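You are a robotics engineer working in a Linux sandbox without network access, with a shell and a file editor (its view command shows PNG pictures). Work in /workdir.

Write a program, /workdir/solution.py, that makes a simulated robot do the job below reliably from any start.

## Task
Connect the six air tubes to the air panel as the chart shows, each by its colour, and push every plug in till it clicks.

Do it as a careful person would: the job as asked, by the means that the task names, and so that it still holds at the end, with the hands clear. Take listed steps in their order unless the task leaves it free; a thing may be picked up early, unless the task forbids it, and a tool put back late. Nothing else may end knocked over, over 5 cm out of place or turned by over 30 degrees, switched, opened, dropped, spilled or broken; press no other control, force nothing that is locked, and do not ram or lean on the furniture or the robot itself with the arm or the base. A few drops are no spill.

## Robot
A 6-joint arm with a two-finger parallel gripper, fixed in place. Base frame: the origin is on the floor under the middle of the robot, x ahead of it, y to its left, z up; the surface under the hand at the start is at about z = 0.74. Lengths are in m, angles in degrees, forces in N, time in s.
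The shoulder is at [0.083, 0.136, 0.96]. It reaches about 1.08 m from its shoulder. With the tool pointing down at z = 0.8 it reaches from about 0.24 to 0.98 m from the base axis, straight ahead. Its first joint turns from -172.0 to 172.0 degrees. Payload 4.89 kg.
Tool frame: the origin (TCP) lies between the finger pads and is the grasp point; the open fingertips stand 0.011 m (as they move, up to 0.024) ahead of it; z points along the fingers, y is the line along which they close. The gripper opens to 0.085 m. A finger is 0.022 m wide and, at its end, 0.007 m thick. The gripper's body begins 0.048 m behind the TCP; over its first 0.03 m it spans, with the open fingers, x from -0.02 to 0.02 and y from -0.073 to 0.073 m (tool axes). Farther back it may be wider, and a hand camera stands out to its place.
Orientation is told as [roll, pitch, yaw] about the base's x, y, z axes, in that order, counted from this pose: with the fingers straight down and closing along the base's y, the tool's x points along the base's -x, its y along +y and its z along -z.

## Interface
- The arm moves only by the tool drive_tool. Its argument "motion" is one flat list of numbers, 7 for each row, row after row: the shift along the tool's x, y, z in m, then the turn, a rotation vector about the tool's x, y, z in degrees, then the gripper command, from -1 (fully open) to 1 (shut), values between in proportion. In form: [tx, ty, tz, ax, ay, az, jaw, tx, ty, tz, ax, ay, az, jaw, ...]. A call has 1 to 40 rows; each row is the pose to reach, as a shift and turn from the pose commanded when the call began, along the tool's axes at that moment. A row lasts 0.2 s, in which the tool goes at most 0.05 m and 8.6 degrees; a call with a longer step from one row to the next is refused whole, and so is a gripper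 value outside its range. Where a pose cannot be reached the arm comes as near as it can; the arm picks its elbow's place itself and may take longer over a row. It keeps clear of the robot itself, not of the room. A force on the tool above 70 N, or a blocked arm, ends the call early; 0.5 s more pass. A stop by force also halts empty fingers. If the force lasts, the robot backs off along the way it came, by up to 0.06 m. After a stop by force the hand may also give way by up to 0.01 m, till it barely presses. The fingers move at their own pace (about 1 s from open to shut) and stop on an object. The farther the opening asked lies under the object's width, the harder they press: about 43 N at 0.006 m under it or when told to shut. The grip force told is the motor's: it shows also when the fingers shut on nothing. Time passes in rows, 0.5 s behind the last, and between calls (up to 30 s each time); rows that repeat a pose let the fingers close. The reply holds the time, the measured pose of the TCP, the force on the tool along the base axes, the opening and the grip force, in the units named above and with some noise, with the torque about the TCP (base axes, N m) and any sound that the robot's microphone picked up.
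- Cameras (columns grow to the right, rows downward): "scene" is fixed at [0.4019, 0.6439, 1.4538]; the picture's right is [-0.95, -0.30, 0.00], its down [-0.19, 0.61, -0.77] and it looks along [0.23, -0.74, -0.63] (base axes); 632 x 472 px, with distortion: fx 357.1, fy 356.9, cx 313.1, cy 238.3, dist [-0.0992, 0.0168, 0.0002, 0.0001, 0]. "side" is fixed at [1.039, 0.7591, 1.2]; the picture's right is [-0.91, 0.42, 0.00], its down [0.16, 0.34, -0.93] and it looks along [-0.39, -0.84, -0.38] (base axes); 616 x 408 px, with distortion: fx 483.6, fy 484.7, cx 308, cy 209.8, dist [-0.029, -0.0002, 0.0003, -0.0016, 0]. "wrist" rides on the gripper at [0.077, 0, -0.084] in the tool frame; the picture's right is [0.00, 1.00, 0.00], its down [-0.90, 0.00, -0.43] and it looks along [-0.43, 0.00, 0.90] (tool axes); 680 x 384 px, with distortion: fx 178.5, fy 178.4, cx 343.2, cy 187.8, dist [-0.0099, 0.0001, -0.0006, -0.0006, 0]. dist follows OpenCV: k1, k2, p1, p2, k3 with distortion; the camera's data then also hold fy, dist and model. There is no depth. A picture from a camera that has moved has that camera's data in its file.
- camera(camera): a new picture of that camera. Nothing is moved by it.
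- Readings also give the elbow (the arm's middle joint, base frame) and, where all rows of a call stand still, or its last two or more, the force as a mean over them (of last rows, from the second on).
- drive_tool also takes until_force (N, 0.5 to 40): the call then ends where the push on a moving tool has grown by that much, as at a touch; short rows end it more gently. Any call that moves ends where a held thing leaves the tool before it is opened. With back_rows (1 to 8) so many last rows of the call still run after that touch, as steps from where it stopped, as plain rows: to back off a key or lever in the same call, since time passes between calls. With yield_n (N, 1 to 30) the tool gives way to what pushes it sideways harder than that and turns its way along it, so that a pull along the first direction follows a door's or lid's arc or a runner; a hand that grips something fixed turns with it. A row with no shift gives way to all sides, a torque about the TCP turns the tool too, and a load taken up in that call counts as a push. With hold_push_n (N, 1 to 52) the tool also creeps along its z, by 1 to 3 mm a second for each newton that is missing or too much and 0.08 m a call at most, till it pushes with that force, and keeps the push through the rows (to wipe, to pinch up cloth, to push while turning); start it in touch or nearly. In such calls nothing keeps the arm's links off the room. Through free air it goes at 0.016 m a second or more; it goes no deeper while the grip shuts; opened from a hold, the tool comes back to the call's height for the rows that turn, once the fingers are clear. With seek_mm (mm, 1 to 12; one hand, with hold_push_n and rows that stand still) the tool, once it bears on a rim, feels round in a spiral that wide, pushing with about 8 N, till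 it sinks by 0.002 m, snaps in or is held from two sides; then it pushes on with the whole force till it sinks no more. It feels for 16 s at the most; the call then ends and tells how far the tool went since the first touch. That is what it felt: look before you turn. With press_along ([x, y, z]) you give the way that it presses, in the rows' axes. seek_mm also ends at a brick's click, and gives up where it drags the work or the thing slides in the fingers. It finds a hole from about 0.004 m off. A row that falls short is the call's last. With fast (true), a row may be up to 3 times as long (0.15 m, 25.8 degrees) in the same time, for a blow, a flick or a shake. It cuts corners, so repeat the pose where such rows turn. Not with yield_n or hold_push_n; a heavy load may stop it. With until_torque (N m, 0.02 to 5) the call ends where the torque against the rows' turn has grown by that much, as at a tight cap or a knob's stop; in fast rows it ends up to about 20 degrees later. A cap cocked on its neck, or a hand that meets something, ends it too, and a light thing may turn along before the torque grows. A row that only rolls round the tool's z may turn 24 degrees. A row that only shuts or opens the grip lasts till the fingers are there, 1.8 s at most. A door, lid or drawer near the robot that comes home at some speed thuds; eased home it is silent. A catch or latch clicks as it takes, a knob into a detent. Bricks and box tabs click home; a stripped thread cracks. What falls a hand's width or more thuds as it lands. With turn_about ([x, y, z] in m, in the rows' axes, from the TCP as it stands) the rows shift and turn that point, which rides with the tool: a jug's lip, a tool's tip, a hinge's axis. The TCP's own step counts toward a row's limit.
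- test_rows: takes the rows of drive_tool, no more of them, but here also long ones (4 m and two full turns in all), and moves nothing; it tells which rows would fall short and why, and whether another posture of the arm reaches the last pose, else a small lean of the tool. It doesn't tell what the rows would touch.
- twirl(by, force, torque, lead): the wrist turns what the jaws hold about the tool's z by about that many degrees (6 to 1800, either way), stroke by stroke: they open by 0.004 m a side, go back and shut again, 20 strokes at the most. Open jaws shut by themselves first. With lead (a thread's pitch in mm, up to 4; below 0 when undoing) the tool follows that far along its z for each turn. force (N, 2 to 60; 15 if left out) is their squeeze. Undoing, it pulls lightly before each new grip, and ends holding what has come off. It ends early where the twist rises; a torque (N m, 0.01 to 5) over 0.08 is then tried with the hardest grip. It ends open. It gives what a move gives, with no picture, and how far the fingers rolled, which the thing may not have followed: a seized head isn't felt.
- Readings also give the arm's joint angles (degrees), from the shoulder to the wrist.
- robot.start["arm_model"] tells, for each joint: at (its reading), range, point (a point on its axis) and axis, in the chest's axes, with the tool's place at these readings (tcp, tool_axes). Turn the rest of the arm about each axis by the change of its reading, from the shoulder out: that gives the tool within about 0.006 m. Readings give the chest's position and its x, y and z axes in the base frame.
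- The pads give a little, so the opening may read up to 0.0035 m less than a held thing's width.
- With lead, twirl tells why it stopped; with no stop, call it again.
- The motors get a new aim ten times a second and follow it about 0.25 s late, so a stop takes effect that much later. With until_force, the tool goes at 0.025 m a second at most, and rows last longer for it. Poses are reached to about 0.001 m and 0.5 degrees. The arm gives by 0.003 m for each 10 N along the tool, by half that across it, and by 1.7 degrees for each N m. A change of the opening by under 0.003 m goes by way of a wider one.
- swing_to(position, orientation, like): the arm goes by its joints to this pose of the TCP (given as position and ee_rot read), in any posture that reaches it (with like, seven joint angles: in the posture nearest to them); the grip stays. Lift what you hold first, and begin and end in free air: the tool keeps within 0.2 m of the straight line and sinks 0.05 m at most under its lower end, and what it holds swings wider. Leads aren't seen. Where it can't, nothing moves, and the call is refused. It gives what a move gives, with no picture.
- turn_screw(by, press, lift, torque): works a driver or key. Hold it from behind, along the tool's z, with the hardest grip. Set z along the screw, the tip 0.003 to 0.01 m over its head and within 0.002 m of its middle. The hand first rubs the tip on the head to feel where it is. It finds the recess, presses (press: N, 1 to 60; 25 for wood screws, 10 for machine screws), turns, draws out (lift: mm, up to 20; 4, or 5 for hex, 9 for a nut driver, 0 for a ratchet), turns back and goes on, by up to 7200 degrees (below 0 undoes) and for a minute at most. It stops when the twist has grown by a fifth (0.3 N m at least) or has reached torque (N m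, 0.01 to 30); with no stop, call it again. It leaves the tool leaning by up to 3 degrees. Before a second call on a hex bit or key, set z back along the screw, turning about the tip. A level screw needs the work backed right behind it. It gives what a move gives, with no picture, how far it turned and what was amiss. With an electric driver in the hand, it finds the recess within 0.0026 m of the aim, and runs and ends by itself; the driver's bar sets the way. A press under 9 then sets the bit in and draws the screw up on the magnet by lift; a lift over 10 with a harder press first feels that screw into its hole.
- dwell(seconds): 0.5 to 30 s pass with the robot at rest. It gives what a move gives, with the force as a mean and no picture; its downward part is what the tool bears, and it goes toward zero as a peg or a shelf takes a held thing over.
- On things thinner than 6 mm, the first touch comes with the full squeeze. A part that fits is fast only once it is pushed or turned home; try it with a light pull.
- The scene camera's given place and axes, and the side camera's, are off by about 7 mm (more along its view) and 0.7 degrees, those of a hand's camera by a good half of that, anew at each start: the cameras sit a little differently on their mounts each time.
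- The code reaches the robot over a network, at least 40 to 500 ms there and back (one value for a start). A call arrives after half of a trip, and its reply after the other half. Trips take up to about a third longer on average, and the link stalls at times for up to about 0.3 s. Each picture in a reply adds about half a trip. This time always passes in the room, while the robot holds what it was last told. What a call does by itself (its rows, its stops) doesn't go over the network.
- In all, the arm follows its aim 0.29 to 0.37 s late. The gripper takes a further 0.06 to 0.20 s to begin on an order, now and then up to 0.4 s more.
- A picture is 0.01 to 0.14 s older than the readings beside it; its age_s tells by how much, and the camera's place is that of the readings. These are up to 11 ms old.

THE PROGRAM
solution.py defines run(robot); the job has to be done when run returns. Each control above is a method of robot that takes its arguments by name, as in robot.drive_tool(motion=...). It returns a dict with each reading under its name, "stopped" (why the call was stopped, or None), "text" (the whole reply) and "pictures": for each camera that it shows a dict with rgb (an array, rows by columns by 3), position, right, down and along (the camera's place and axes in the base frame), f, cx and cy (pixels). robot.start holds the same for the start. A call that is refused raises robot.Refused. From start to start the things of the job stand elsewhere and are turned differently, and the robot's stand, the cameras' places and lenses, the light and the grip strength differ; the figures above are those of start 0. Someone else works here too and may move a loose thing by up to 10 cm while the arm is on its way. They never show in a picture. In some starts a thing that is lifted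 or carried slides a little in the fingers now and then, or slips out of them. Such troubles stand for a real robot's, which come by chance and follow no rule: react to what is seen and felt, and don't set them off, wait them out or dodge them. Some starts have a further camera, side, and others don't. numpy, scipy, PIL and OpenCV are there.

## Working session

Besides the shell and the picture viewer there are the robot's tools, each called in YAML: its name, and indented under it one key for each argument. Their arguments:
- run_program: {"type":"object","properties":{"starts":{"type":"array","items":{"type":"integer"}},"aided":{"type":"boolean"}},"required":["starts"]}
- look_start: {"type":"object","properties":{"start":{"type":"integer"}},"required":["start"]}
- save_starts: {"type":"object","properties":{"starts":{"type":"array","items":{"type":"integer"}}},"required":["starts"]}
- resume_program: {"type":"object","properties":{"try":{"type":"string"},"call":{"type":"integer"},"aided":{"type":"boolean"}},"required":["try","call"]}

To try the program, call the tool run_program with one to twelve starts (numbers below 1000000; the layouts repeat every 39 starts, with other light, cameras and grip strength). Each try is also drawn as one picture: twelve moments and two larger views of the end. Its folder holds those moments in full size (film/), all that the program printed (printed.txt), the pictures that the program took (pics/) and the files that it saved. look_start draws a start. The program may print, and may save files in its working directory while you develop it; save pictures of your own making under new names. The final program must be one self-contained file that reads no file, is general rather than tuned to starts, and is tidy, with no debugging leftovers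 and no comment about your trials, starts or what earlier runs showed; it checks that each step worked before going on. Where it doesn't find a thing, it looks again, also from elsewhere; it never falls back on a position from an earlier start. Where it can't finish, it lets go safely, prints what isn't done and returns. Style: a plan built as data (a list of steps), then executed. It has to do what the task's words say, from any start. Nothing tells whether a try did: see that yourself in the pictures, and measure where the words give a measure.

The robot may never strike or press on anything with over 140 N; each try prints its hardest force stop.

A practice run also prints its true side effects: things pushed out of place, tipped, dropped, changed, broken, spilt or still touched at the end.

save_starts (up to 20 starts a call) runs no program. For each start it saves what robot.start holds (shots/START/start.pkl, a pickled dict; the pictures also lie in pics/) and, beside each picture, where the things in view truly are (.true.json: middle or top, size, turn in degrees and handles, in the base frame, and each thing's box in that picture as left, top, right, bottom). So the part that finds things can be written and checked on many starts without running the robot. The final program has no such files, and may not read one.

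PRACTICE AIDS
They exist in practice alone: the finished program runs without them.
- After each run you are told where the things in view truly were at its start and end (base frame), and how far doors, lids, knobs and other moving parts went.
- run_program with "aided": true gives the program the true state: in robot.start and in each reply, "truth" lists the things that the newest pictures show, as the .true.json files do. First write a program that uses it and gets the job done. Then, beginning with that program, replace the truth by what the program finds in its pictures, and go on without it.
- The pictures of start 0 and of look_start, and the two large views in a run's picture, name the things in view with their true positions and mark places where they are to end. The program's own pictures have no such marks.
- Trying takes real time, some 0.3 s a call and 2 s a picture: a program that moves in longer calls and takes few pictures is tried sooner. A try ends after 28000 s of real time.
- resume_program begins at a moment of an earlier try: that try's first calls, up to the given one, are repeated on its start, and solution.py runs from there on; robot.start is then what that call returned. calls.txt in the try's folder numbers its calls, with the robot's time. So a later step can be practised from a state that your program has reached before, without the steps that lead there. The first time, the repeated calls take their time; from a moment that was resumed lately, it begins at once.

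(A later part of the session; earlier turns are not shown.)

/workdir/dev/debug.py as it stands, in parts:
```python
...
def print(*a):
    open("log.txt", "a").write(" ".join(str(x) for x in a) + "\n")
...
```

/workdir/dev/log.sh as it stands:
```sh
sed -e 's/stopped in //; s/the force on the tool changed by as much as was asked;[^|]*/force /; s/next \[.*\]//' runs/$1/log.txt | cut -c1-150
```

View /workdir/view/a.png

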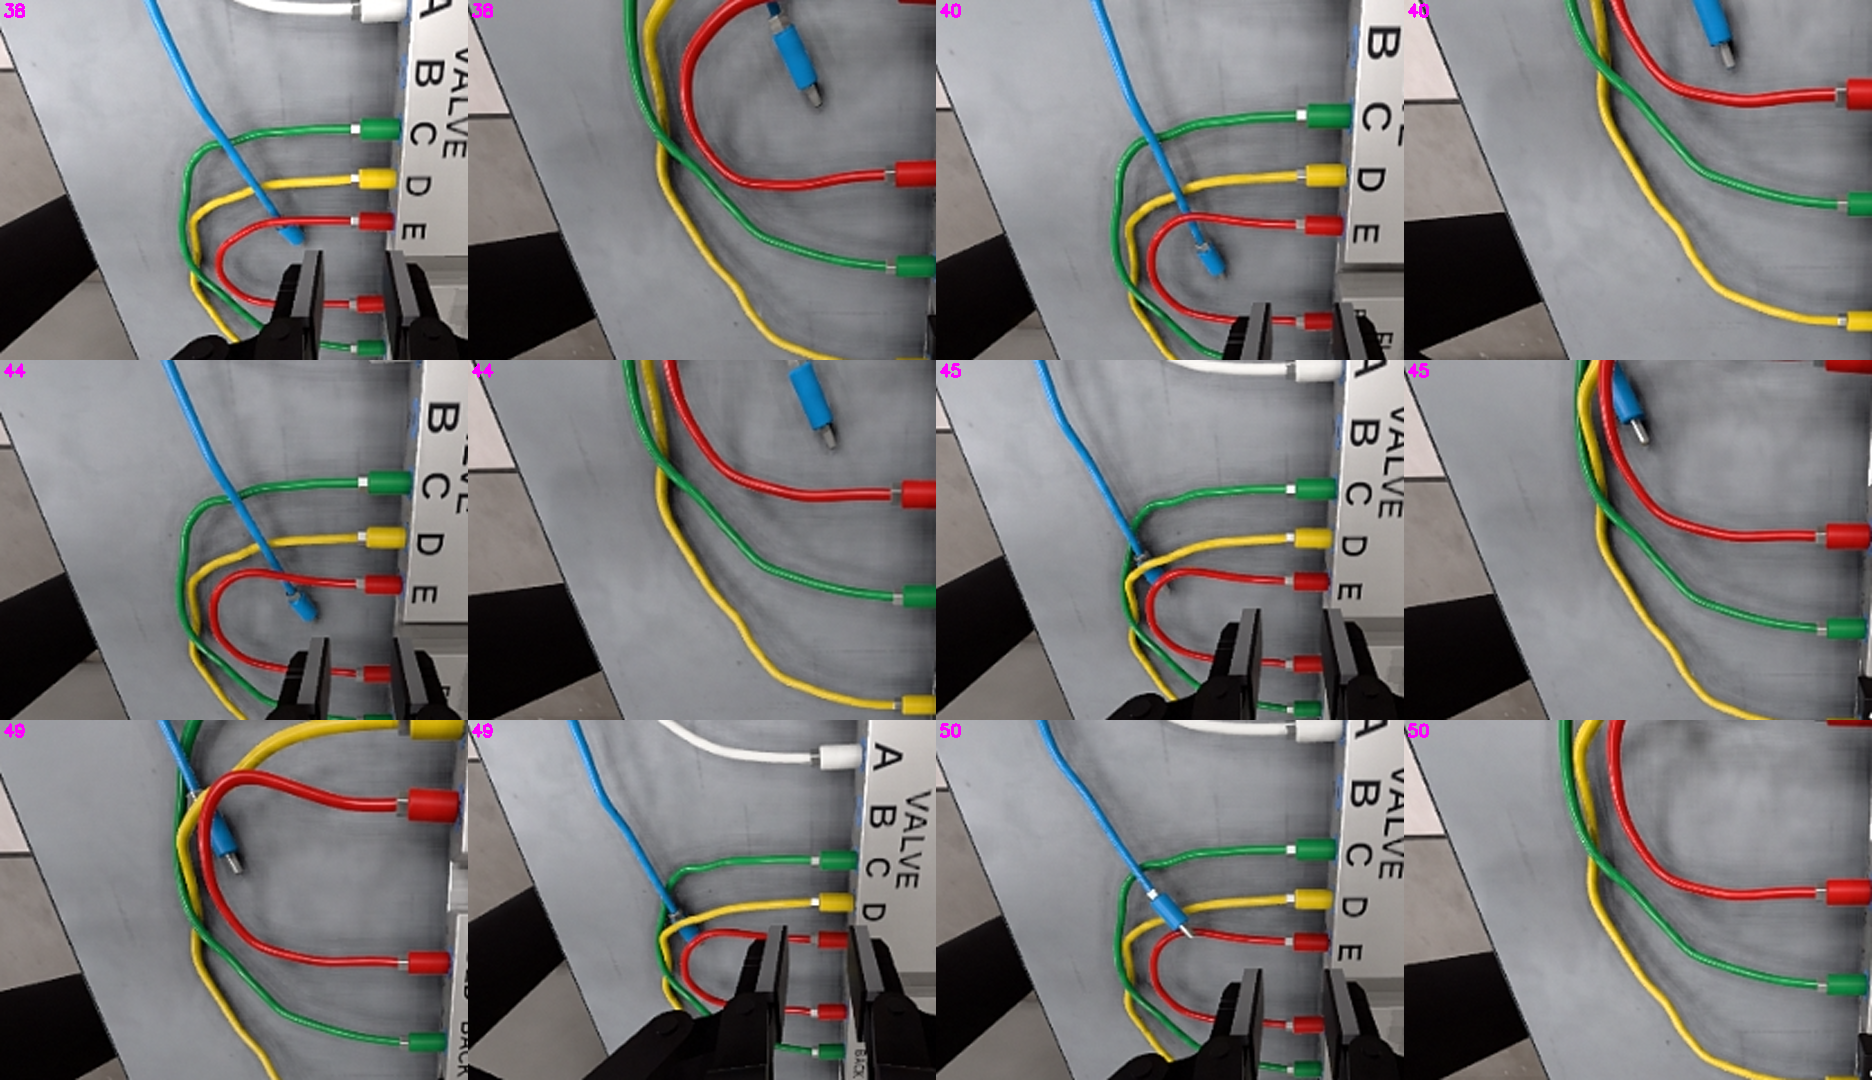

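```bash
cd /workdir; for s in 1254 1246 1285 1235 1274 1224; do echo "== $s"; sh dev/log.sh 053_start$s | grep -v 'push True\|regrip\|^   hold' | awk '/^[0-9][0-9] /{h=$0;p=0;next} /pick plug/{k=$0; next} {if(!p){print h; p=1}; print}' | grep -v "push False" | cut -c1-120 | awk 'NR>1 && !(prev ~ /^[0-9][0-9] / && $0 ~ /^[0-9][0-9] /){print prev} {prev=$0} END{print prev}'; done; echo; grep -h -A4 'push False' runs/0[2345]*/log.txt | awk '/push False/{gsub(/\[/,"[ "); if ($5+0<9) {print; n=4; next}} n>0{print; n--}' | cut -c1-100 | head -60
```

```text
== 1254
09 yellow VALVE D call 208  
   PASS [-195.2   82.5    7.8] to [-207.4  140.9] by -12 cost -15.6
VALVE D: other tubes crowd the yellow plug
13 black VALVE P call 284  
   pick TUBE [-31.3  90.8  28.5] fit 1.00 turn -73 pitch -2.7 cost 11.0 rp [ 0.  -2.7] open 20.0 [ 0.  0. 14.]
   set down [ 55.3 160.7   9.3]
16 green VALVE C call 353  
     ! call 364 ['lay_anew', 'rake'] row 17: force | heard None F [ 0.2 -0.4  0.8] [-128.9   82.6   36.5]
   RAKE [-130.    82.5   23.6] to [-187.7   66.1   23.6] cost 18.0
18 yellow VALVE D call 390  
   PASS [-195.5   82.4    7.3] to [-206.1  141.1] by -12 cost -5.0
VALVE D: other tubes crowd the yellow plug
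20 yellow VALVE D call 421  
   PASS [-195.7   82.4    7.5] to [-206.4  141. ] by -12 cost 9.9
VALVE D: other tubes crowd the yellow plug
22 green VALVE C call 453  
     ! call 464 ['lay_anew', 'rake'] row 18: force | heard None F [-0.4  0.5  0.7] [-138.9   77.7   36.6]
   RAKE [-139.6   79.2   23.6] to [-198.    65.6   23.6] cost 21.0
26 green FLAP BACK call 535  
   pick TUBE [-44.1 254.3  10.3] fit 1.00 turn -162 pitch 18.3 cost 11.0 rp [  0.  -18.3] open 20.0 [ 0.   0.  16.7]
   set down [-175.5  146.9    7.6]
35 yellow EJECTOR AIR call 735  
All twelve plugs clicked in.
== 1246
01 green VALVE C call 39  
   PASS [-184.3  210.6    6. ] to [-189.5  126. ] by 17 cost -20.0
   set down [-191.1  125.3    8. ]
03 yellow VALVE D call 76  
   PASS [-198.6  170.9    6. ] to [-195.    78.5] by 19 cost -20.0
     ! call 90 ['set_down'] row 15: force | heard None F [-0.5  0.5  2.1] [-189.8   78.7   29.2]
   set down [-195.2   78.    11. ]
11 blue VALVE B call 246  
VALVE B: other tubes crowd the blue plug
13 blue VALVE B call 277  
   pick TUBE [-63.7  95.5   7.3] fit 1.00 turn -49 pitch -0.2 cost 11.8 rp [ 0.  -0.2] open 20.0 [ 0.   0.  16.6]
   set down [-67.2 166.    7.2]
16 yellow VALVE D call 346  
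   PASS [-208.5  161.8    6.4] to [-201.1   78.8] by 17 cost -10.0
   set down [-201.2   79.1    7.4]
32 green FLAP BACK call 692  
   pick TUBE [-45.6 254.2  10.7] fit 1.00 turn -178 pitch 23.0 cost 11.0 rp [  0. -23.] open 20.0 [ 0.  0. 17.]
   set down [-172.9  144.2    7.5]
33 green FLAP BACK call 722  
All twelve plugs clicked in.
== 1285
01 green VALVE C call 39  
   PASS [-184.6  210.2    6.2] to [-189.7  124.9] by 17 cost -20.0
     ! call 53 ['set_down'] row 15: force | heard None F [ 0.4 -0.3 -0.3] [-184.6  124.8   24.9]
   set down [-190.   124.1    6.3]
03 yellow VALVE D call 76  
   PASS [-191.8  162.3    5.9] to [-187.7   78.6] by 17 cost -20.0
     ! call 90 ['set_down'] row 15: force | heard None F [-0.4 -0.1  1.4] [-184.3   79.9   29.3]
   set down [-189.5   79.3   11.3]
21 green VALVE C call 454  
VALVE C: other tubes crowd the green plug
25 black VALVE P call 529  
VALVE P: the fingers, 0 mm apart, don't hold the black tube
29 green VALVE C call 604  
   pick TUBE [-32.9 173.8   2.8] fit 1.00 turn -70 pitch 0.5 cost 18.7 rp [0. 0.] open 20.0 [ 0.   0.  20.9]
   set down [-228.   216.4    2.7]
32 green FLAP BACK call 680  
All twelve plugs clicked in.
== 1235
01 black REGULATOR OUT call 39  
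   PASS [280.1 176.4   5.3] to [297.3 112.8] by -13 cost -20.0
     ! call 53 ['set_down'] row 14: force | heard None F [-0.5 -0.3  0.4] [291.5 111.2  37.4]
   set down [297.4 112.2  18.4]
15 green VALVE C call 332  
   PASS [342.4 152.4   6.1] to [352.8  94. ] by -12 cost -6.0
   set down [353.   94.5   8.9]
27 black VALVE P call 583  
   pick TUBE [  1.6 111.1  32.4] fit 1.00 turn -83 pitch -2.5 cost 11.4 rp [ 0.  -2.5] open 20.0 [ 0.  0. 14.]
     ! call 589 ['set_down'] row 11: force | heard None F [-0.7  0.1  1.4] [ 80.7 159.3  29.5]
   set down [ 79.8 159.4  14.6]
28 black VALVE P call 612  
All twelve plugs clicked in.
== 1274
01 black REGULATOR OUT call 39  
   PASS [280.6 176.8   5.4] to [298.  112.4] by -13 cost -20.0
     ! call 53 ['set_down'] row 14: force | heard None F [0.1 0.  0. ] [293.4 111.7  38.2]
   set down [298.2 112.5  19.4]
15 green VALVE C call 332  
   PASS [343.7 156.6   6.6] to [354.9  99.1] by -12 cost -6.0
   set down [354.6  99.4   7.3]
23 green FLAP BACK call 499  
   pick TUBE [-238.3  257.3    5.4] fit 1.00 turn -120 pitch 1.6 cost 11.5 rp [0.  1.6] open 20.0 [ 0.   0.  18.8]
     ! call 505 ['set_down'] row 11: force | heard None F [ 0.3 -1.   0.7] [-256.3  127.4   27.6]
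   set down [-255.8  127.4    7.4]
28 black VALVE P call 612  
VALVE P: the fingers, 0 mm apart, don't hold the black tube
30 black VALVE P call 647  
All twelve plugs clicked in.
== 1224
07 black VALVE P call 179  
VALVE P: the plug doesn't click into VALVE P
   set down [-40.1  95.3   7.4]
11 blue PRESS DOWN call 272  
   PASS [-200.7   73.2    6.7] to [-210.8   40. ] by 11 cost -5.9
     ! call 283 ['lay_anew', 'rake'] row 18: force | heard None F [0.6 0.3 0. ] [-220.6   61.7   36.5]
     ! call 285 ['rake'] row 9: force | heard None F [-0.4 -1.1  3.5] [-246.3   65.2   36.7]
   RAKE [-219.8   62.    23.6] to [-279.2   67.8   23.6] cost 8.0
17 blue PRESS DOWN call 397  
   PASS [-221.1   76.8    6.8] to [-230.9   40. ] by 11 cost 9.9
   set down [-231.2   39.9    7.4]
27 green FLAP BACK call 603  
FLAP BACK: other tubes crowd the green plug
29 green FLAP BACK call 634  
   pick TUBE [-22.4 132.7   3.1] fit 1.00 turn -104 pitch -0.2 cost 18.0 rp [0. 0.] open 20.0 [ 0.   0.  20.9]
   set down [-63.7 214.7   2.4]
32 green VALVE C call 712  
All twelve plugs clicked in.

   push False [ 0.4 8.  3.1] roll 0 w 13.4
   regrip
   push True [ 0.6  7.5 -0.4] roll -0 w 13.9
13 yellow EJECTOR AIR call 335 next ['green', 'red'] 
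   pick plug [-223.9  181.7    7.2] fit 1.01 turn -89 pitch 0.1 cost 0.0 rp [0. 0.] open 22.0 [-5.  
   push False [ -0.6  7.2  5. ] roll 0 w 13.5
   regrip
   push True [-1.1  7.2 -1. ] roll -1 w 13.7
32 red FLAP FOLD call 702 next [] 
   pick plug [-397.5   83.9    7. ] fit 1.02 turn 148 pitch -0.3 cost 1.5 rp [0. 0.] open 26.0 [-5. 
   push False [ -0.5  8.   1.5] roll 0 w 13.7
   regrip
   push True [-0.4 11.5  0.6] roll -0 w 13.7
13 yellow VALVE D call 300 next ['black', 'red', 'green'] 
   pick TUBE [ 20.8 157.3   9.7] fit 1.00 turn 87 pitch -0.6 cost 12.2 rp [ 0.  -0.6] open 20.0 [ 0.
   push False [ -0.7  8.4  2.6] roll -0 w 13.8
   regrip
   push True [-1.2  8.8  0.4] roll -2 w 13.7
13 yellow EJECTOR AIR call 342 next ['green', 'red'] 
   pick plug [-222.6  181.5    7.1] fit 1.01 turn -87 pitch -0.1 cost 0.0 rp [0. 0.] open 22.0 [-5. 
   push False [ 5.8 5.2 1.6] roll -0 w 13.8
   push False [ 6.6 5.  4.7] roll 0 w 13.8
   push False [  6.7  5.1 -2.3] roll 0 w 13.8
VALVE P: the plug doesn't click into VALVE P
   set down [-65.7  96.2   7.1]
09 black VALVE P call 225 next ['white', 'red', 'green', 'yellow'] 
   pick plug [-40.5 107.2   7. ] fit 1.06 turn -70 pitch 6.0 cost 0.0 rp [0. 6.] open 22.0 [-5.   0.
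   push False [ -0.2 -2.6  0.1] roll -1 w 14.1
   push False [ -0.1 -2.8 -0.1] roll 1 w 14.1
   push False [ -0.2 -3.1 -0.2] roll 1 w 14.1
VALVE P: the plug doesn't click into VALVE P
   set down [-60.3 126.1   6.5]
09 black VALVE P call 221 next ['blue', 'red', 'green', 'yellow'] 
   pick plug [-32.6 119.9   7.1] fit 0.99 turn -77 pitch 4.9 cost 0.0 rp [0.  4.9] open 22.0 [-5.   
   push False [ 4.3 6.9 1.2] roll -2 w 14.0
   push False [ -0.9  5.5  9.9] roll 0 w 14.0
     ! call 408 ['connect', 'insert'] stopped in row 6: the force on the tool changed by as much as 
   push False [ -7.2  5.3  8.2] roll -0 w 14.0
VALVE A: the plug doesn't click into VALVE A
     ! call 414 ['set_down'] stopped in row 11: the force on the tool changed by as much as was aske
   set down [  3.2 169.7  32.6]
     ! call 415 ['let_go', 'grip']  | heard thud F [-0.5 -0.1 -0.5] [  7.6 170.7  52.1]
```

```bash
cd /workdir; sh dev/log.sh 053_start1224 | sed -n '/^07/,/^11/p'; sh dev/log.sh 053_start1285 | sed -n '/^25/,/^29/p'; sh dev/log.sh 053_start1274 | sed -n '/^27/,/^32/p'; sed -n '/^def set_down/,/^def let_go/p' dev/p3.py; cat dev/mk.py
```

```text
07 black VALVE P call 179  
   pick plug [-39.5 123.9   7.9] fit 0.95 turn -73 pitch -2.5 cost 8.8 rp [-14.   0.] open 18.5 [ 4.   0.  20.7]
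   push False [-0.2 21.3  2.5] roll -1 w 13.9
   push False [-0.4 21.3  2. ] roll -0 w 13.9
   push False [-0.7 21.3  1.8] roll 0 w 13.5
VALVE P: the plug doesn't click into VALVE P
   set down [-40.1  95.3   7.4]
09 black VALVE P call 232  
   pick plug [-39.4  95.2   5.9] fit 1.07 turn -71 pitch -1.5 cost 0.0 rp [0. 0.] open 22.0 [-5.   0.  17.5]
   push True [-0.5 13.2  0.6] roll -1 w 13.8
11 blue PRESS DOWN call 272  
25 black VALVE P call 529  
   pick plug [-82.9 114.4  31.3] fit 1.03 turn -85 pitch 0.1 cost 3.0 rp [0.  0.1] open 18.5 [-5.   0.  17.5]
VALVE P: the fingers, 0 mm apart, don't hold the black tube
27 black VALVE P call 564  
   pick plug [-57.9 119.2  23.2] fit 0.97 turn -80 pitch 4.2 cost 0.0 rp [0.  4.2] open 22.0 [-5.   0.  17.5]
   push True [-0.2 12.7 -0.6] roll -0 w 13.5
29 green VALVE C call 604  
def set_down(arm, panel, grasp):
    """Lowers the held piece till it rests on something."""
    height = held_place(arm, panel, grasp)[2]
    tips = (arm.position + hand_points(LOOK_OPENING)[:9] @ arm.axes.T)[:, 2].min() - panel.table_z
    arm.shift(-min(height - grasp.grip.radius, tips - 0.002) * UP, step=0.005, until_force=3)


def let_go(arm, panel):
import sys
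s=''.join(open('dev/%s.py'%p).read() for p in ('p1','p2','p3'))
open('dev/m.py','w').write(s)
if len(sys.argv)>1: open('solution.py','w').write(s+''.join(open('dev/%s.py'%p).read() for p in sys.argv[1:] if p!='final'))
```

```bash
cd /workdir; cat dev/p1.py
```

```text
"""Connects the six air tubes to the air panel as its chart shows."""
from collections import namedtuple
from contextlib import suppress
from functools import cached_property
from itertools import product

import cv2
import numpy as np
from scipy.optimize import least_squares
from scipy.sparse.csgraph import connected_components
from scipy.spatial import cKDTree
from scipy.spatial.transform import Rotation

# The panel: each port's place along the row, to the left of its middle as one faces it (m).
PORTS = {
    "REGULATOR OUT": 0.3, "PRESS DOWN": 0.2225, "PRESS UP": 0.1675,
    "VALVE P": 0.0875, "VALVE A": 0.0525, "VALVE B": 0.0175,
    "VALVE C": -0.0175, "VALVE D": -0.0525, "VALVE E": -0.0875,
    "FLAP FOLD": -0.1675, "FLAP BACK": -0.2225, "EJECTOR AIR": -0.3,
}
# The chart: each tube's left and right port.
CHART = {
    "black": ("REGULATOR OUT", "VALVE P"),
    "blue": ("PRESS DOWN", "VALVE B"),
    "white": ("PRESS UP", "VALVE A"),
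    "red": ("VALVE E", "FLAP FOLD"),
    "green": ("VALVE C", "FLAP BACK"),
    "yellow": ("VALVE D", "EJECTOR AIR"),
}
ROW = np.array(list(PORTS.values()))
TABLE_Z = 0.74
TABLE_DEPTH = 0.273  # from the panel's face to the table's edge
TABLE_ENDS = (-0.75, 0.48)  # to the left of the panel's middle
PORT_HEIGHT = 0.035
RING_RADII = (0.005, 0.010)

UP = np.array([0.0, 0.0, 1.0])
TOOL_DOWN = np.diag([-1.0, 1.0, -1.0])
FULL_OPENING = 0.085
BODY_X = 0.28  # with the tool less far ahead than this, the arm may meet the robot's body


class Trouble(Exception):
    """A step did not work."""


class Caught(Trouble):
    """The carried tube doesn't come along."""


# ---------------------------------------------------------------- geometry

def unit(v):
    return v / np.linalg.norm(v, axis=-1, keepdims=True)


def heading(yaw):
    return np.array([np.cos(np.radians(yaw)), np.sin(np.radians(yaw)), 0.0])


def yaw_of(v):
    return np.degrees(np.arctan2(v[1], v[0]))


def wrap(angle, about=0.0):
    return (angle - about + 180.0) % 360.0 - 180.0 + about


def tool_axes(angles):
    return Rotation.from_euler("xyz", angles, degrees=True).as_matrix() @ TOOL_DOWN


def handier(point):
    """The point shifted a little, on its level, towards where the arm moves most freely."""
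    hub = 0.55 * heading(np.clip(yaw_of(point), -55, 55)) + point[2] * UP
    return point + 0.02 * (hub - point) / max(np.linalg.norm(hub - point), 0.02)


class Panel:
    """The panel's frame: `middle` of the row of ports, `inward` through its face, `left` along it."""

    def __init__(self, middle, yaw):
        self.middle, self.yaw = np.array(middle, float), yaw
        self.inward, self.left = heading(yaw), heading(yaw + 90)
        self.table_z = self.middle[2] - PORT_HEIGHT

    def point(self, left, front, height):
        """The point so far to the left, in front of the face and over the table."""
        left, front, height = (np.asarray(v, float)[..., None] for v in (left, front, height))
        return self.middle + left * self.left - front * self.inward + (height - PORT_HEIGHT) * UP

    def local(self, point):
        d = np.asarray(point) - self.middle
        return np.stack([d @ self.left, -d @ self.inward, d[..., 2] + PORT_HEIGHT], -1)

    def port(self, name):
        return self.point(PORTS[name], 0.0, PORT_HEIGHT)

    def overhang(self, points):
        """How far the outermost of these points lies beyond the table's edges."""
        left, front, _ = self.local(points).T
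        return np.max([TABLE_ENDS[0] - left, left - TABLE_ENDS[1], front - TABLE_DEPTH], initial=0.0)


class View:
    """A picture and its camera; `mount` corrects the camera's given place and axes."""

    def __init__(self, picture, mount=np.zeros(6)):
        self.picture, self.rgb = picture, picture["rgb"]
        a, _, b = np.linalg.svd(np.array([picture[k] for k in ("right", "down", "along")], float).T)
        self.origin = np.array(picture["position"], float) + a @ b @ mount[:3]
        self.axes = a @ b @ Rotation.from_rotvec(mount[3:]).as_matrix()
        self.focal = np.array([picture["f"], picture.get("fy", picture["f"])])
        self.centre = np.array([picture["cx"], picture["cy"]])
        self.dist = np.array(picture.get("dist", np.zeros(5)), float)

    def project(self, points):
        """Pixels of points; those behind or far beside the camera land outside the picture."""
        kind = np.asarray(points).dtype
        q = (points - self.origin.astype(kind)) @ self.axes.astype(kind)
        depth = np.maximum(q[..., 2], 1e-3)
        x, y = q[..., 0] / depth, q[..., 1] / depth
        k1, k2, p1, p2, k3 = self.dist.astype(kind)
        r = np.minimum(x * x + y * y, 5.5)
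        gain = 1 + r * (k1 + r * (k2 + r * k3))
        u = x * gain + 2 * p1 * x * y + p2 * r + 2 * p2 * np.minimum(x * x, r)
        v = y * gain + 2 * p2 * x * y + p1 * r + 2 * p1 * np.minimum(y * y, r)
        return np.stack([u, v], -1) * self.focal.astype(kind) + self.centre.astype(kind)

    def sample(self, image, points, outside=0.0):
        """The image's values where a 2-D array of points is seen."""
        pixels = np.clip(self.project(points), -99, 9999).astype(np.float32)
        return cv2.remap(image, pixels[..., 0], pixels[..., 1], cv2.INTER_LINEAR,
                         borderMode=cv2.BORDER_CONSTANT, borderValue=(outside,) * 4)

    def pick(self, image, points):
        """The image's pixels in which a list of points is seen; 0 outside the picture."""
        column, row = np.rint(np.clip(self.project(points), -1, 9999)).astype(np.int32).T
        inside = (column >= 0) & (column < image.shape[1]) & (row >= 0) & (row < image.shape[0])
        values = np.zeros((len(points),) + image.shape[2:], image.dtype)
        values[inside] = image[row[inside], column[inside]]
        return values


# ---------------------------------------------------------------- the arm

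class Arm:
    """Moves the tool. Poses are a position and [roll, pitch, yaw], with the yaw counted on past 180."""

    def __init__(self, robot):
        self.robot, self.model = robot, robot.start["arm_model"]
        self.opening = FULL_OPENING
        self.mount = np.zeros(6)
        self.angles = np.zeros(3)
        self.sounds, self.tested = [], {}
        self.read(robot.start)
        self.chest = np.array(robot.start["chest position"])
        self.chest_axes = np.array(robot.start["chest axes"]).T

    def read(self, reply):
        self.stopped = reply.get("stopped") or "out of reach" * ("out of reach" in reply["text"])
        self.sounds.append(str(reply.get("heard") or ""))
        self.position = np.array(reply["position"], float)
        self.angles = wrap(np.array(reply["ee_rot"], float), self.angles)
        self.axes = tool_axes(self.angles)
        self.force = np.array(reply.get("mean force", reply["force"]), float)
        self.width = reply["grip_width"]

    def heard(self, sound, since=0):
        """How many calls since that mark (a length of `sounds`) brought this sound."""
        return sum(sound in text for text in self.sounds[since:])

    def rows(self, poses, origin, axes):
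        """The poses as rows of a call that begins with the tool at `origin`, with these axes."""
        jaw, rows = np.clip(1 - 2 * self.opening / FULL_OPENING, -1, 1), []
        for position, angles in poses:
            turn = Rotation.from_matrix(axes.T @ tool_axes(angles)).as_rotvec(degrees=True)
            rows += [*(position - origin) @ axes, *turn, jaw]
        return [float(v) for v in rows]

    def reaches(self, position, angles):
        """Whether the arm can take this pose."""
        if not self.joints_allow(position, angles):
            return False
        if position[0] > BODY_X:
            return True
        key = (*np.rint(position / 0.008), *np.rint(np.divide(angles, 5)))
        if key not in self.tested:
            way = [(self.position + share * (position - self.position), self.angles + share * (angles - self.angles))
                   for share in (0.25, 0.5, 0.75, 1)]
            reply = self.robot.test_rows(motion=self.rows(way, self.position, self.axes))
            self.tested[key] = "fall short" not in reply["text"]
        return self.tested[key]

    def joints_allow(self, position, angles):
        """Whether the joints take this pose with room to spare (inverse kinematics on the arm's model)."""
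        model = self.model
        target = (position - self.chest) @ self.chest_axes
        goal = self.chest_axes.T @ tool_axes(angles)
        axes, points, rest = (np.array(model[k], float) for k in ("axis", "point", "at"))
        low, high = np.array(model["range"], float).T
        spare = np.where(high > low, 4.0, 0.0)
        spare[3] = 16.0
        joints = np.array([yaw_of(target) - 12, 35.0, 0.0, 80.0, 115.0, 90.0, 0.0])
        joints[6] = joints[0] - angles[2]
        for _ in range(25):
            turn, shift, lines = np.eye(3), np.zeros(3), []
            steps = Rotation.from_rotvec(axes * np.radians(joints - rest)[:, None]).as_matrix()
            for axis, point, step in zip(axes, points, steps):
                lines.append((turn @ axis, turn @ point + shift))
                turn, shift = turn @ step, shift + turn @ (point - step @ point)
            tcp = turn @ model["tcp"] + shift
            twist = Rotation.from_matrix(goal @ (turn @ np.transpose(model["tool_axes"])).T).as_rotvec()
            error = np.r_[target - tcp, 0.3 * twist]
            if np.linalg.norm(error) < 5e-4:
                return True
            spin, through = np.array(lines).transpose(1, 0, 2)
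            jacobian = np.c_[np.cross(spin, tcp - through), 0.3 * spin].T
            change = np.linalg.solve(jacobian.T @ jacobian + 1e-4 * np.eye(7), jacobian.T @ error)
            joints = np.clip(joints + np.clip(np.degrees(change), -20, 20), low + spare, high - spare)
        return False

    def drive(self, poses, **options):
        """Runs one row for each pose, in as many calls as that takes; False if it was stopped."""
        origin, axes = self.position, self.axes
        for first in range(0, len(poses), 40):
            part = poses[first:first + 40]
            try:
                reply = self.robot.drive_tool(motion=self.rows(part, origin, axes), **options)
            except self.robot.Refused as refusal:
                raise Trouble(f"a move was refused: {refusal}") from refusal
            origin, self.angles = part[-1][0], np.array(part[-1][1], float)
            axes = tool_axes(self.angles)
            self.read(reply)
            if self.stopped:
                return False
        return True

    def follow(self, waypoints, step=0.04, turn=7.5, rest=1, **options):
        """Goes through the waypoints in straight lines and stays `rest` rows at the last."""
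        poses = [(self.position, self.angles)]
        for position, angles in waypoints:
            start, begin = poses[-1]
            swing = np.asarray(angles) - begin
            degrees = np.hypot(swing[1], abs(swing[0]) + abs(swing[2]))
            count = max(1, int(np.ceil(max(np.linalg.norm(position - start) / step, degrees / turn))))
            poses += [(start + (position - start) * k / count, begin + swing * k / count)
                      for k in range(1, count + 1)]
        return self.drive(poses[1:] + poses[-1:] * rest, **options)

    def move(self, position, angles=None, **options):
        return self.follow([(position, self.angles if angles is None else angles)], **options)

    def shift(self, by, **options):
        return self.move(self.position + by, **options)

    def grip(self, opening):
        self.opening = opening
        self.drive([(self.position, self.angles)])

    def look(self):
        reply = self.robot.camera(camera="wrist")
        self.sounds.append(str(reply.get("heard") or ""))
        return View(reply["pictures"]["wrist"], self.mount)

    def within_reach(self, position, angles):
        """This place, or the nearest on its level at which the arm can hold the tool at these angles."""
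        place = position
        for _ in range(20):
            if self.reaches(place, angles):
                return place
            place = handier(place)
        return position

    def look_from(self, position, angles):
        self.move(self.within_reach(position, angles), angles, rest=2)
        return self.look()


# ---------------------------------------------------------------- finding the panel

def balanced(rgb):
    """The picture without its colour cast; most of the room is grey."""
    image = rgb.astype(np.float32)
    pixels = image[::4, ::4].reshape(-1, 3)
    grey = np.median(pixels[(pixels.min(1) > 40) & (pixels.max(1) < 250)], axis=0)
    return image * (grey.mean() / grey).astype(np.float32)


def blueness(rgb):
    image = balanced(rgb)
    return np.clip(image[..., 2] - image[..., 0], 0, None)


def floor_plan(middle, half, cell, z):
    """A square of points at height z."""
    y, x = np.meshgrid(*[np.arange(-half, half, cell)] * 2, indexing="ij")
    return np.stack([middle[0] + x, middle[1] + y, np.full_like(x, z)], -1)


def guess_panel(views):
    """A rough panel from where the pictures agree on the red, green and yellow tubes before it."""
    grid = floor_plan((0.3, 0.0), 1.0, 0.004, TABLE_Z + 0.005)
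    votes = np.zeros(grid.shape[:2] + (3,))
    for view in views:
        r, g, b = np.moveaxis(balanced(view.rgb), -1, 0)
        tints = np.stack([r - np.maximum(g, b), g - np.maximum(r, b), np.minimum(r, g) - b], -1)
        strong = (tints > np.array([0.4, 0.2, 0.3]) * (np.maximum(r, g) + 25)[..., None]).astype(np.float32)
        votes += cv2.dilate(view.sample(strong, grid), np.ones((7, 7))) > 0.3
    votes[np.hypot(grid[..., 0], grid[..., 1]) > 1.15] = 0
    weight = (votes >= max(1, min(2, votes.max()))).sum(-1).astype(np.float32)
    if weight.sum() < 50:
        return None
    crowd = cv2.GaussianBlur(weight, (0, 0), 25)
    peak = grid[np.unravel_index(crowd.argmax(), crowd.shape)]
    points = grid[(weight > 0) & (np.linalg.norm(grid - peak, axis=-1) < 0.35)]
    middle = points.mean(0)
    across = np.r_[np.linalg.eigh(np.cov(points[:, :2].T))[1][:, 0], 0.0]
    across *= np.sign(across @ middle)
    return Panel(np.r_[middle[:2], TABLE_Z + PORT_HEIGHT] + 0.11 * across, yaw_of(across))


def match_panel(view, guess):
    """The panel whose row of blue rings fits the picture best, and how many rings are seen there."""
    cell, blue = 0.003, blueness(view.rgb)
    front, left = np.meshgrid(np.arange(-0.3, 0.3, cell), np.arange(-0.6, 0.6, cell), indexing="ij")
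    best = (-1.0, None)
    for yaw in guess.yaw + np.arange(-60, 60.1, 1.0):
        frame = Panel(guess.middle, yaw)
        plan = cv2.blur(view.sample(blue, frame.point(left, front, PORT_HEIGHT)), (3, 3))
        spots = np.clip((plan - np.maximum(np.roll(plan, 6, 1), np.roll(plan, -6, 1))) / 15, 0, 1)
        score = cv2.blur(sum(np.roll(spots, -round(u / cell), 1) for u in ROW), (2, 2), anchor=(0, 0))
        at = np.unravel_index(score.argmax(), score.shape)
        if score[at] > best[0]:
            best = (score[at], Panel(frame.point(left[at] + cell / 2, front[at] + cell / 2, PORT_HEIGHT), yaw))
    return best[1], best[0]


def find_rings(view, panel, reach):
    """(port number, pixel) of each whole ring that is seen within `reach` of where it should be."""
    cell, blue, found = 0.0005, blueness(view.rgb), []
    radius = cell * np.hypot(*np.mgrid[-27:28, -27:28])
    pattern = cv2.GaussianBlur(((radius > RING_RADII[0]) & (radius < RING_RADII[1])).astype(np.float32), (0, 0), 2)
    span = round(reach / cell)
    up, left = cell * np.mgrid[-27 - span:28 + span, -27 - span:28 + span]
    for number, u in enumerate(ROW):
        ray = panel.point(u, 0, PORT_HEIGHT) - view.origin
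        if ray @ panel.inward < 0.33 * np.linalg.norm(ray):
            continue
        patch = view.sample(blue, panel.point(u + left, 0, PORT_HEIGHT + up))
        match = cv2.matchTemplate(patch, pattern, cv2.TM_CCOEFF_NORMED)
        i, j = np.unravel_index(match.argmax(), match.shape)
        if match[i, j] < 0.72 or patch.max() < 15 or not (0 < i < 2 * span and 0 < j < 2 * span):
            continue
        di, dj = ((a - c) / (2 * (a - 2 * b + c)) for a, b, c in (match[i - 1:i + 2, j], match[i, j - 1:j + 2]))
        centre = panel.point(u + (j + dj - span) * cell, 0, PORT_HEIGHT + (i + di - span) * cell)
        found.append((number, view.project(centre)))
    return found


def fit_panel(pictures, panel, mount, reach):
    """Fits the panel and the hand camera's mount to the rings; also gives each ring's error in pixels."""
    rings = [find_rings(View(picture, mount), panel, reach) for picture in pictures]
    seen = [(picture, *map(np.array, zip(*found))) for picture, found in zip(pictures, rings) if found]
    if not seen:
        raise Trouble("no ports are seen")
    usual = np.r_[np.zeros(6), TABLE_Z + PORT_HEIGHT]
    spread = np.array([0.006, 0.006, 0.008, 0.01, 0.01, 0.01, 0.01])

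    def errors(x):
        ports = Panel(x[6:9], x[9]).point(ROW, 0, PORT_HEIGHT)
        pixels = [(View(picture, x[:6]).project(ports[numbers]) - at).ravel() for picture, numbers, at in seen]
        return np.concatenate(pixels + [0.2 * (np.r_[x[:6], x[8]] - usual) / spread])

    fit = least_squares(errors, np.r_[mount, panel.middle, panel.yaw], loss="soft_l1", f_scale=0.3,
                        x_scale=[1e-3] * 9 + [0.1])
    return Panel(fit.x[6:9], fit.x[9]), fit.x[:6], np.hypot(*fit.fun[:-7].reshape(-1, 2).T)


def sightings(arm, views):
    """Looks from one place after another and yields the panel, to a centimetre, whenever it is seen."""
    high = max(arm.position[2], TABLE_Z + 0.34)
    bearings = [0, -45, 45, -90, 90]
    places = [(0, 0.22, 0), (0.12, 0.25, -20), (-0.12, 0.25, 20), (0, 0.3, 45), (0, 0.3, -45)]
    while bearings and places:
        guess = guess_panel(views)
        if guess is None:
            bearing = bearings.pop(0)
            views.append(arm.look_from(0.5 * heading(bearing) + high * UP, (0, 0, bearing)))
            continue
        left, front, turn = places.pop(0)
        spot, angles = guess.point(left, front, 0.2), (0, -5, guess.yaw + turn)
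        arm.move(np.r_[spot[:2], max(arm.position[2], spot[2])], angles, rest=0)
        views.append(arm.look_from(spot, angles))
        panel, rings = match_panel(views[-1], guess)
        if rings >= 6.5:
            panel, rings = match_panel(arm.look_from(panel.point(0, 0.14, 0.14), (0, -30, panel.yaw)), panel)
            if rings >= 9.0:
                yield panel


def calibrate(arm, panel):
    """Measures the panel and the hand camera's mount together, from views at many angles."""
    # left, front, height, roll, pitch, turn
    stations = [(0.0, 0.13, 0.13, 0, -30, 0), (0.17, 0.1, 0.13, 15, -20, 35), (0.2, 0.09, 0.12, 0, 0, -30),
                (0.05, 0.15, 0.13, 0, 0, -80), (-0.2, 0.1, 0.13, -15, -20, -35), (-0.2, 0.09, 0.12, 0, 0, 30),
                (-0.05, 0.15, 0.13, 0, 0, 80)]
    pictures, mount = [], np.zeros(6)
    for extra in (0.0, 0.03, -0.03):
        for left, front, height, roll, pitch, turn in stations:
            view = arm.look_from(panel.point(left + extra, front, height), (roll, pitch, panel.yaw + turn))
            pictures.append(view.picture)
            panel, mount, errors = fit_panel(pictures, panel, mount, 0.016)
        for reach in (0.006, 0.003):
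            panel, mount, errors = fit_panel(pictures, panel, mount, reach)
        if (errors < 0.6).sum() >= 28 and np.median(errors) < 0.4:
            return panel, mount
    raise Trouble("the ports can't be measured")


def find_panel(arm, views):
    """The measured panel; the arm's camera is calibrated on the way."""
    for sighting in sightings(arm, views):
        with suppress(Trouble):
            panel, arm.mount = calibrate(arm, sighting)
            return panel
    raise Trouble("the panel's ports are not found")
```

```bash
cd /workdir; cp dev/p2.py dev/p2_053.py; cp dev/p3.py dev/p3_053.py; cat dev/debug.py; cat dev/lint.py | head -40; cat > dev/cover.py <<'E'
import glob,collections
c=collections.defaultdict(list)
for d in sorted(glob.glob('runs/0*_start*')):
    r=int(d[5:8]); s=int(d.split('start')[1])
    if r>=43 and r not in (50,51,52): c[s%39].append(r)
for l in range(39): print(l,c[l],end=' | ')
E
python3 dev/cover.py
```

```text
import pickle, time, builtins, traceback
np.set_printoptions(precision=1, suppress=True, linewidth=200)
_count, _rb, _ctx = [0], [None], {}
def print(*a):
    open("log.txt", "a").write(" ".join(str(x) for x in a) + "\n")
def dump(kind, scene, arm, spot=None):
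    _count[0] += 1
    pics = [dict(s.view.picture, rgb=cv2.imencode(".png", s.view.rgb)[1]) for s in scene.sights]
    pickle.dump(dict(kind=kind, pics=pics, middle=scene.panel.middle, yaw=scene.panel.yaw, mount=arm.mount, spot=spot),
                open("%02d_%s.pkl" % (_count[0], kind), "wb"))
class _Counted:
    def __init__(self, robot):
        self._robot, self.calls = robot, 0
    def __getattr__(self, name):
        thing = getattr(self._robot, name)
        if name in ("start", "Refused"):
            return thing
        def call(**k):
            self.calls += 1
            r = thing(**k)
            st = r.get("stopped") or ""
            who = [f.name for f in traceback.extract_stack()[-7:-1] if f.name not in ("drive", "follow", "move", "shift", "call", "w")][-2:]
            if (st and "it sank" not in st) or (r.get("heard") and r["heard"] != "snap"):
                P = _ctx.get("panel")
                print("     ! call", self.calls, who, st[:75], "| heard", r.get("heard"), "F", np.array(r.get("force", [0])), P and "position" in r and P.local(np.array(r["position"])) * 1000)
            return r
        return call
def _wrap(name, after, owner=None):
    space = globals()
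    f = getattr(owner, name) if owner else space[name]
    def w(*a, **k):
        r = f(*a, **k)
        after(r, *a, **k)
        return r
    setattr(owner, name, w) if owner else space.__setitem__(name, w)
def _mm(P, p): return P.local(p) * 1000
def _survey(r, arm, panel, shift):
    _ctx["panel"] = panel; dump("survey", r, arm)
_wrap("survey", _survey)
_wrap("inspect", lambda r, arm, panel, spot, turn: dump("near", r, arm, spot))
_wrap("plan", lambda r, job, scene: r and print("%02d" % _count[0], r[0].colour, r[0].port, "call", _rb[0].calls, "next", [s.colour for s in r[1:] if s == job.steps[s.colour][1] and s.colour != r[0].colour], "doubted" * (r[0] in job.doubted)), Job)
_pick = pick
def pick(arm, panel, g):
    print("   pick", "plug" if g.grip is SLEEVE_GRIP else "TUBE", _mm(panel, g.piece.centre), "fit %.2f turn %.0f pitch %.1f cost %.1f" % (g.piece.fit, g.turn, -np.degrees(np.arcsin(g.piece.axis[2])), g.cost), "rp", g.angles[:2], "open %.1f" % (g.opening * 1000), g.hold * 1000)
    r = _pick(arm, panel, g)
    if np.linalg.norm(r.hold - g.hold) > 0.0025 or not 0.013 < arm.width < 0.0146: print("   hold", r.hold * 1000, "width %.1f" % (arm.width * 1000))
    _ctx["grasp"] = r
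    return r
_wrap("take_at_port", lambda r, *a: (_ctx.__setitem__("grasp", r), print("   regrip")))
_wrap("push", lambda r, arm, panel: print("   push", r, (lambda p: (p - (ROW[abs(ROW - p[0]).argmin()], 0, PORT_HEIGHT)) * 1000)(held_place(arm, panel, _ctx["grasp"])), "roll %.0f w %.1f" % (arm.angles[0], arm.width * 1000)))
_wrap("rake", lambda r, arm, g: print("   RAKE", _mm(_ctx["panel"], g.position), "to", _mm(_ctx["panel"], g.position + g.by), "cost %.1f" % g.cost))
_wrap("note_hook", lambda r, job, *a: print("   hooks", job.hooks), Job)
_wrap("set_down", lambda r, arm, panel, g: print("   set down", held_place(arm, panel, g) * 1000))
_untwist = Job.untwist
def _un(job, scene, step, way):
    print("   PASS", _mm(job.panel, way.piece.centre), "to", way.place * 1000, "by %.0f cost %.1f" % (way.by, way.cost))
    _untwist(job, scene, step, way)
Job.untwist = _un
_run = run
def run(robot):
    t = time.time()
    _rb[0] = _Counted(robot)
    try:
        _run(_rb[0])
    except Exception:
        print(traceback.format_exc()); raise
    L = open("log.txt").read().splitlines()
    builtins.print(L[-1], "rounds", sum(l[:2].isdigit() for l in L), "%.0f s" % (time.time() - t))
import ast,sys,collections
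src=open(sys.argv[1]).read(); t=ast.parse(src)
loads=collections.Counter(); 
for n in ast.walk(t):
    if isinstance(n,ast.Name) and isinstance(n.ctx,ast.Load): loads[n.id]+=1
    if isinstance(n,ast.Attribute) and isinstance(n.ctx,ast.Load): loads['.'+n.attr]+=1
for n in t.body:
    names=[]
    if isinstance(n,(ast.FunctionDef,ast.ClassDef)): names=[n.name]
    if isinstance(n,ast.Assign): names=[x.id for tt in n.targets for x in ast.walk(tt) if isinstance(x,ast.Name)]
    if isinstance(n,(ast.Import,ast.ImportFrom)): names=[a.asname or a.name for a in n.names]
    for x in names:
        if not loads[x]: print('unused global',x)
    if isinstance(n,ast.ClassDef):
        for m in n.body:
            if isinstance(m,ast.FunctionDef) and not loads['.'+m.name] and m.name!='__init__': print('unused method',m.name)
for n in ast.walk(t):
    if isinstance(n,ast.Attribute) and isinstance(n.ctx,ast.Store) and not loads['.'+n.attr]: print('unused attr',n.attr)
    if isinstance(n,ast.FunctionDef):
        l={x.id for x in ast.walk(n) if isinstance(x,ast.Name) and isinstance(x.ctx,ast.Load)}
        s={x.id for x in ast.walk(n) if isinstance(x,ast.Name) and isinstance(x.ctx,ast.Store)}|{a.arg for a in n.args.args}
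        for x in s-l-{'_','self'}: print('unused local',n.name,x)
0 [43, 47] | 1 [44] | 2 [44, 48] | 3 [44] | 4 [43] | 5 [43, 47] | 6 [44, 49, 53, 53] | 7 [44] | 8 [44, 48] | 9 [43] | 10 [44] | 11 [44] | 12 [45] | 13 [43, 47, 47, 48] | 14 [45] | 15 [43, 47, 49, 53, 53] | 16 [45] | 17 [45] | 18 [45] | 19 [43] | 20 [45] | 21 [48] | 22 [45] | 23 [45] | 24 [46] | 25 [46, 47, 47, 47] | 26 [43, 48, 49, 53, 53] | 27 [48] | 28 [46, 48] | 29 [46] | 30 [49] | 31 [49] | 32 [49] | 33 [46] | 34 [46, 48] | 35 [46] | 36 [46] | 37 [49, 53, 53] | 38 [49] | 
```

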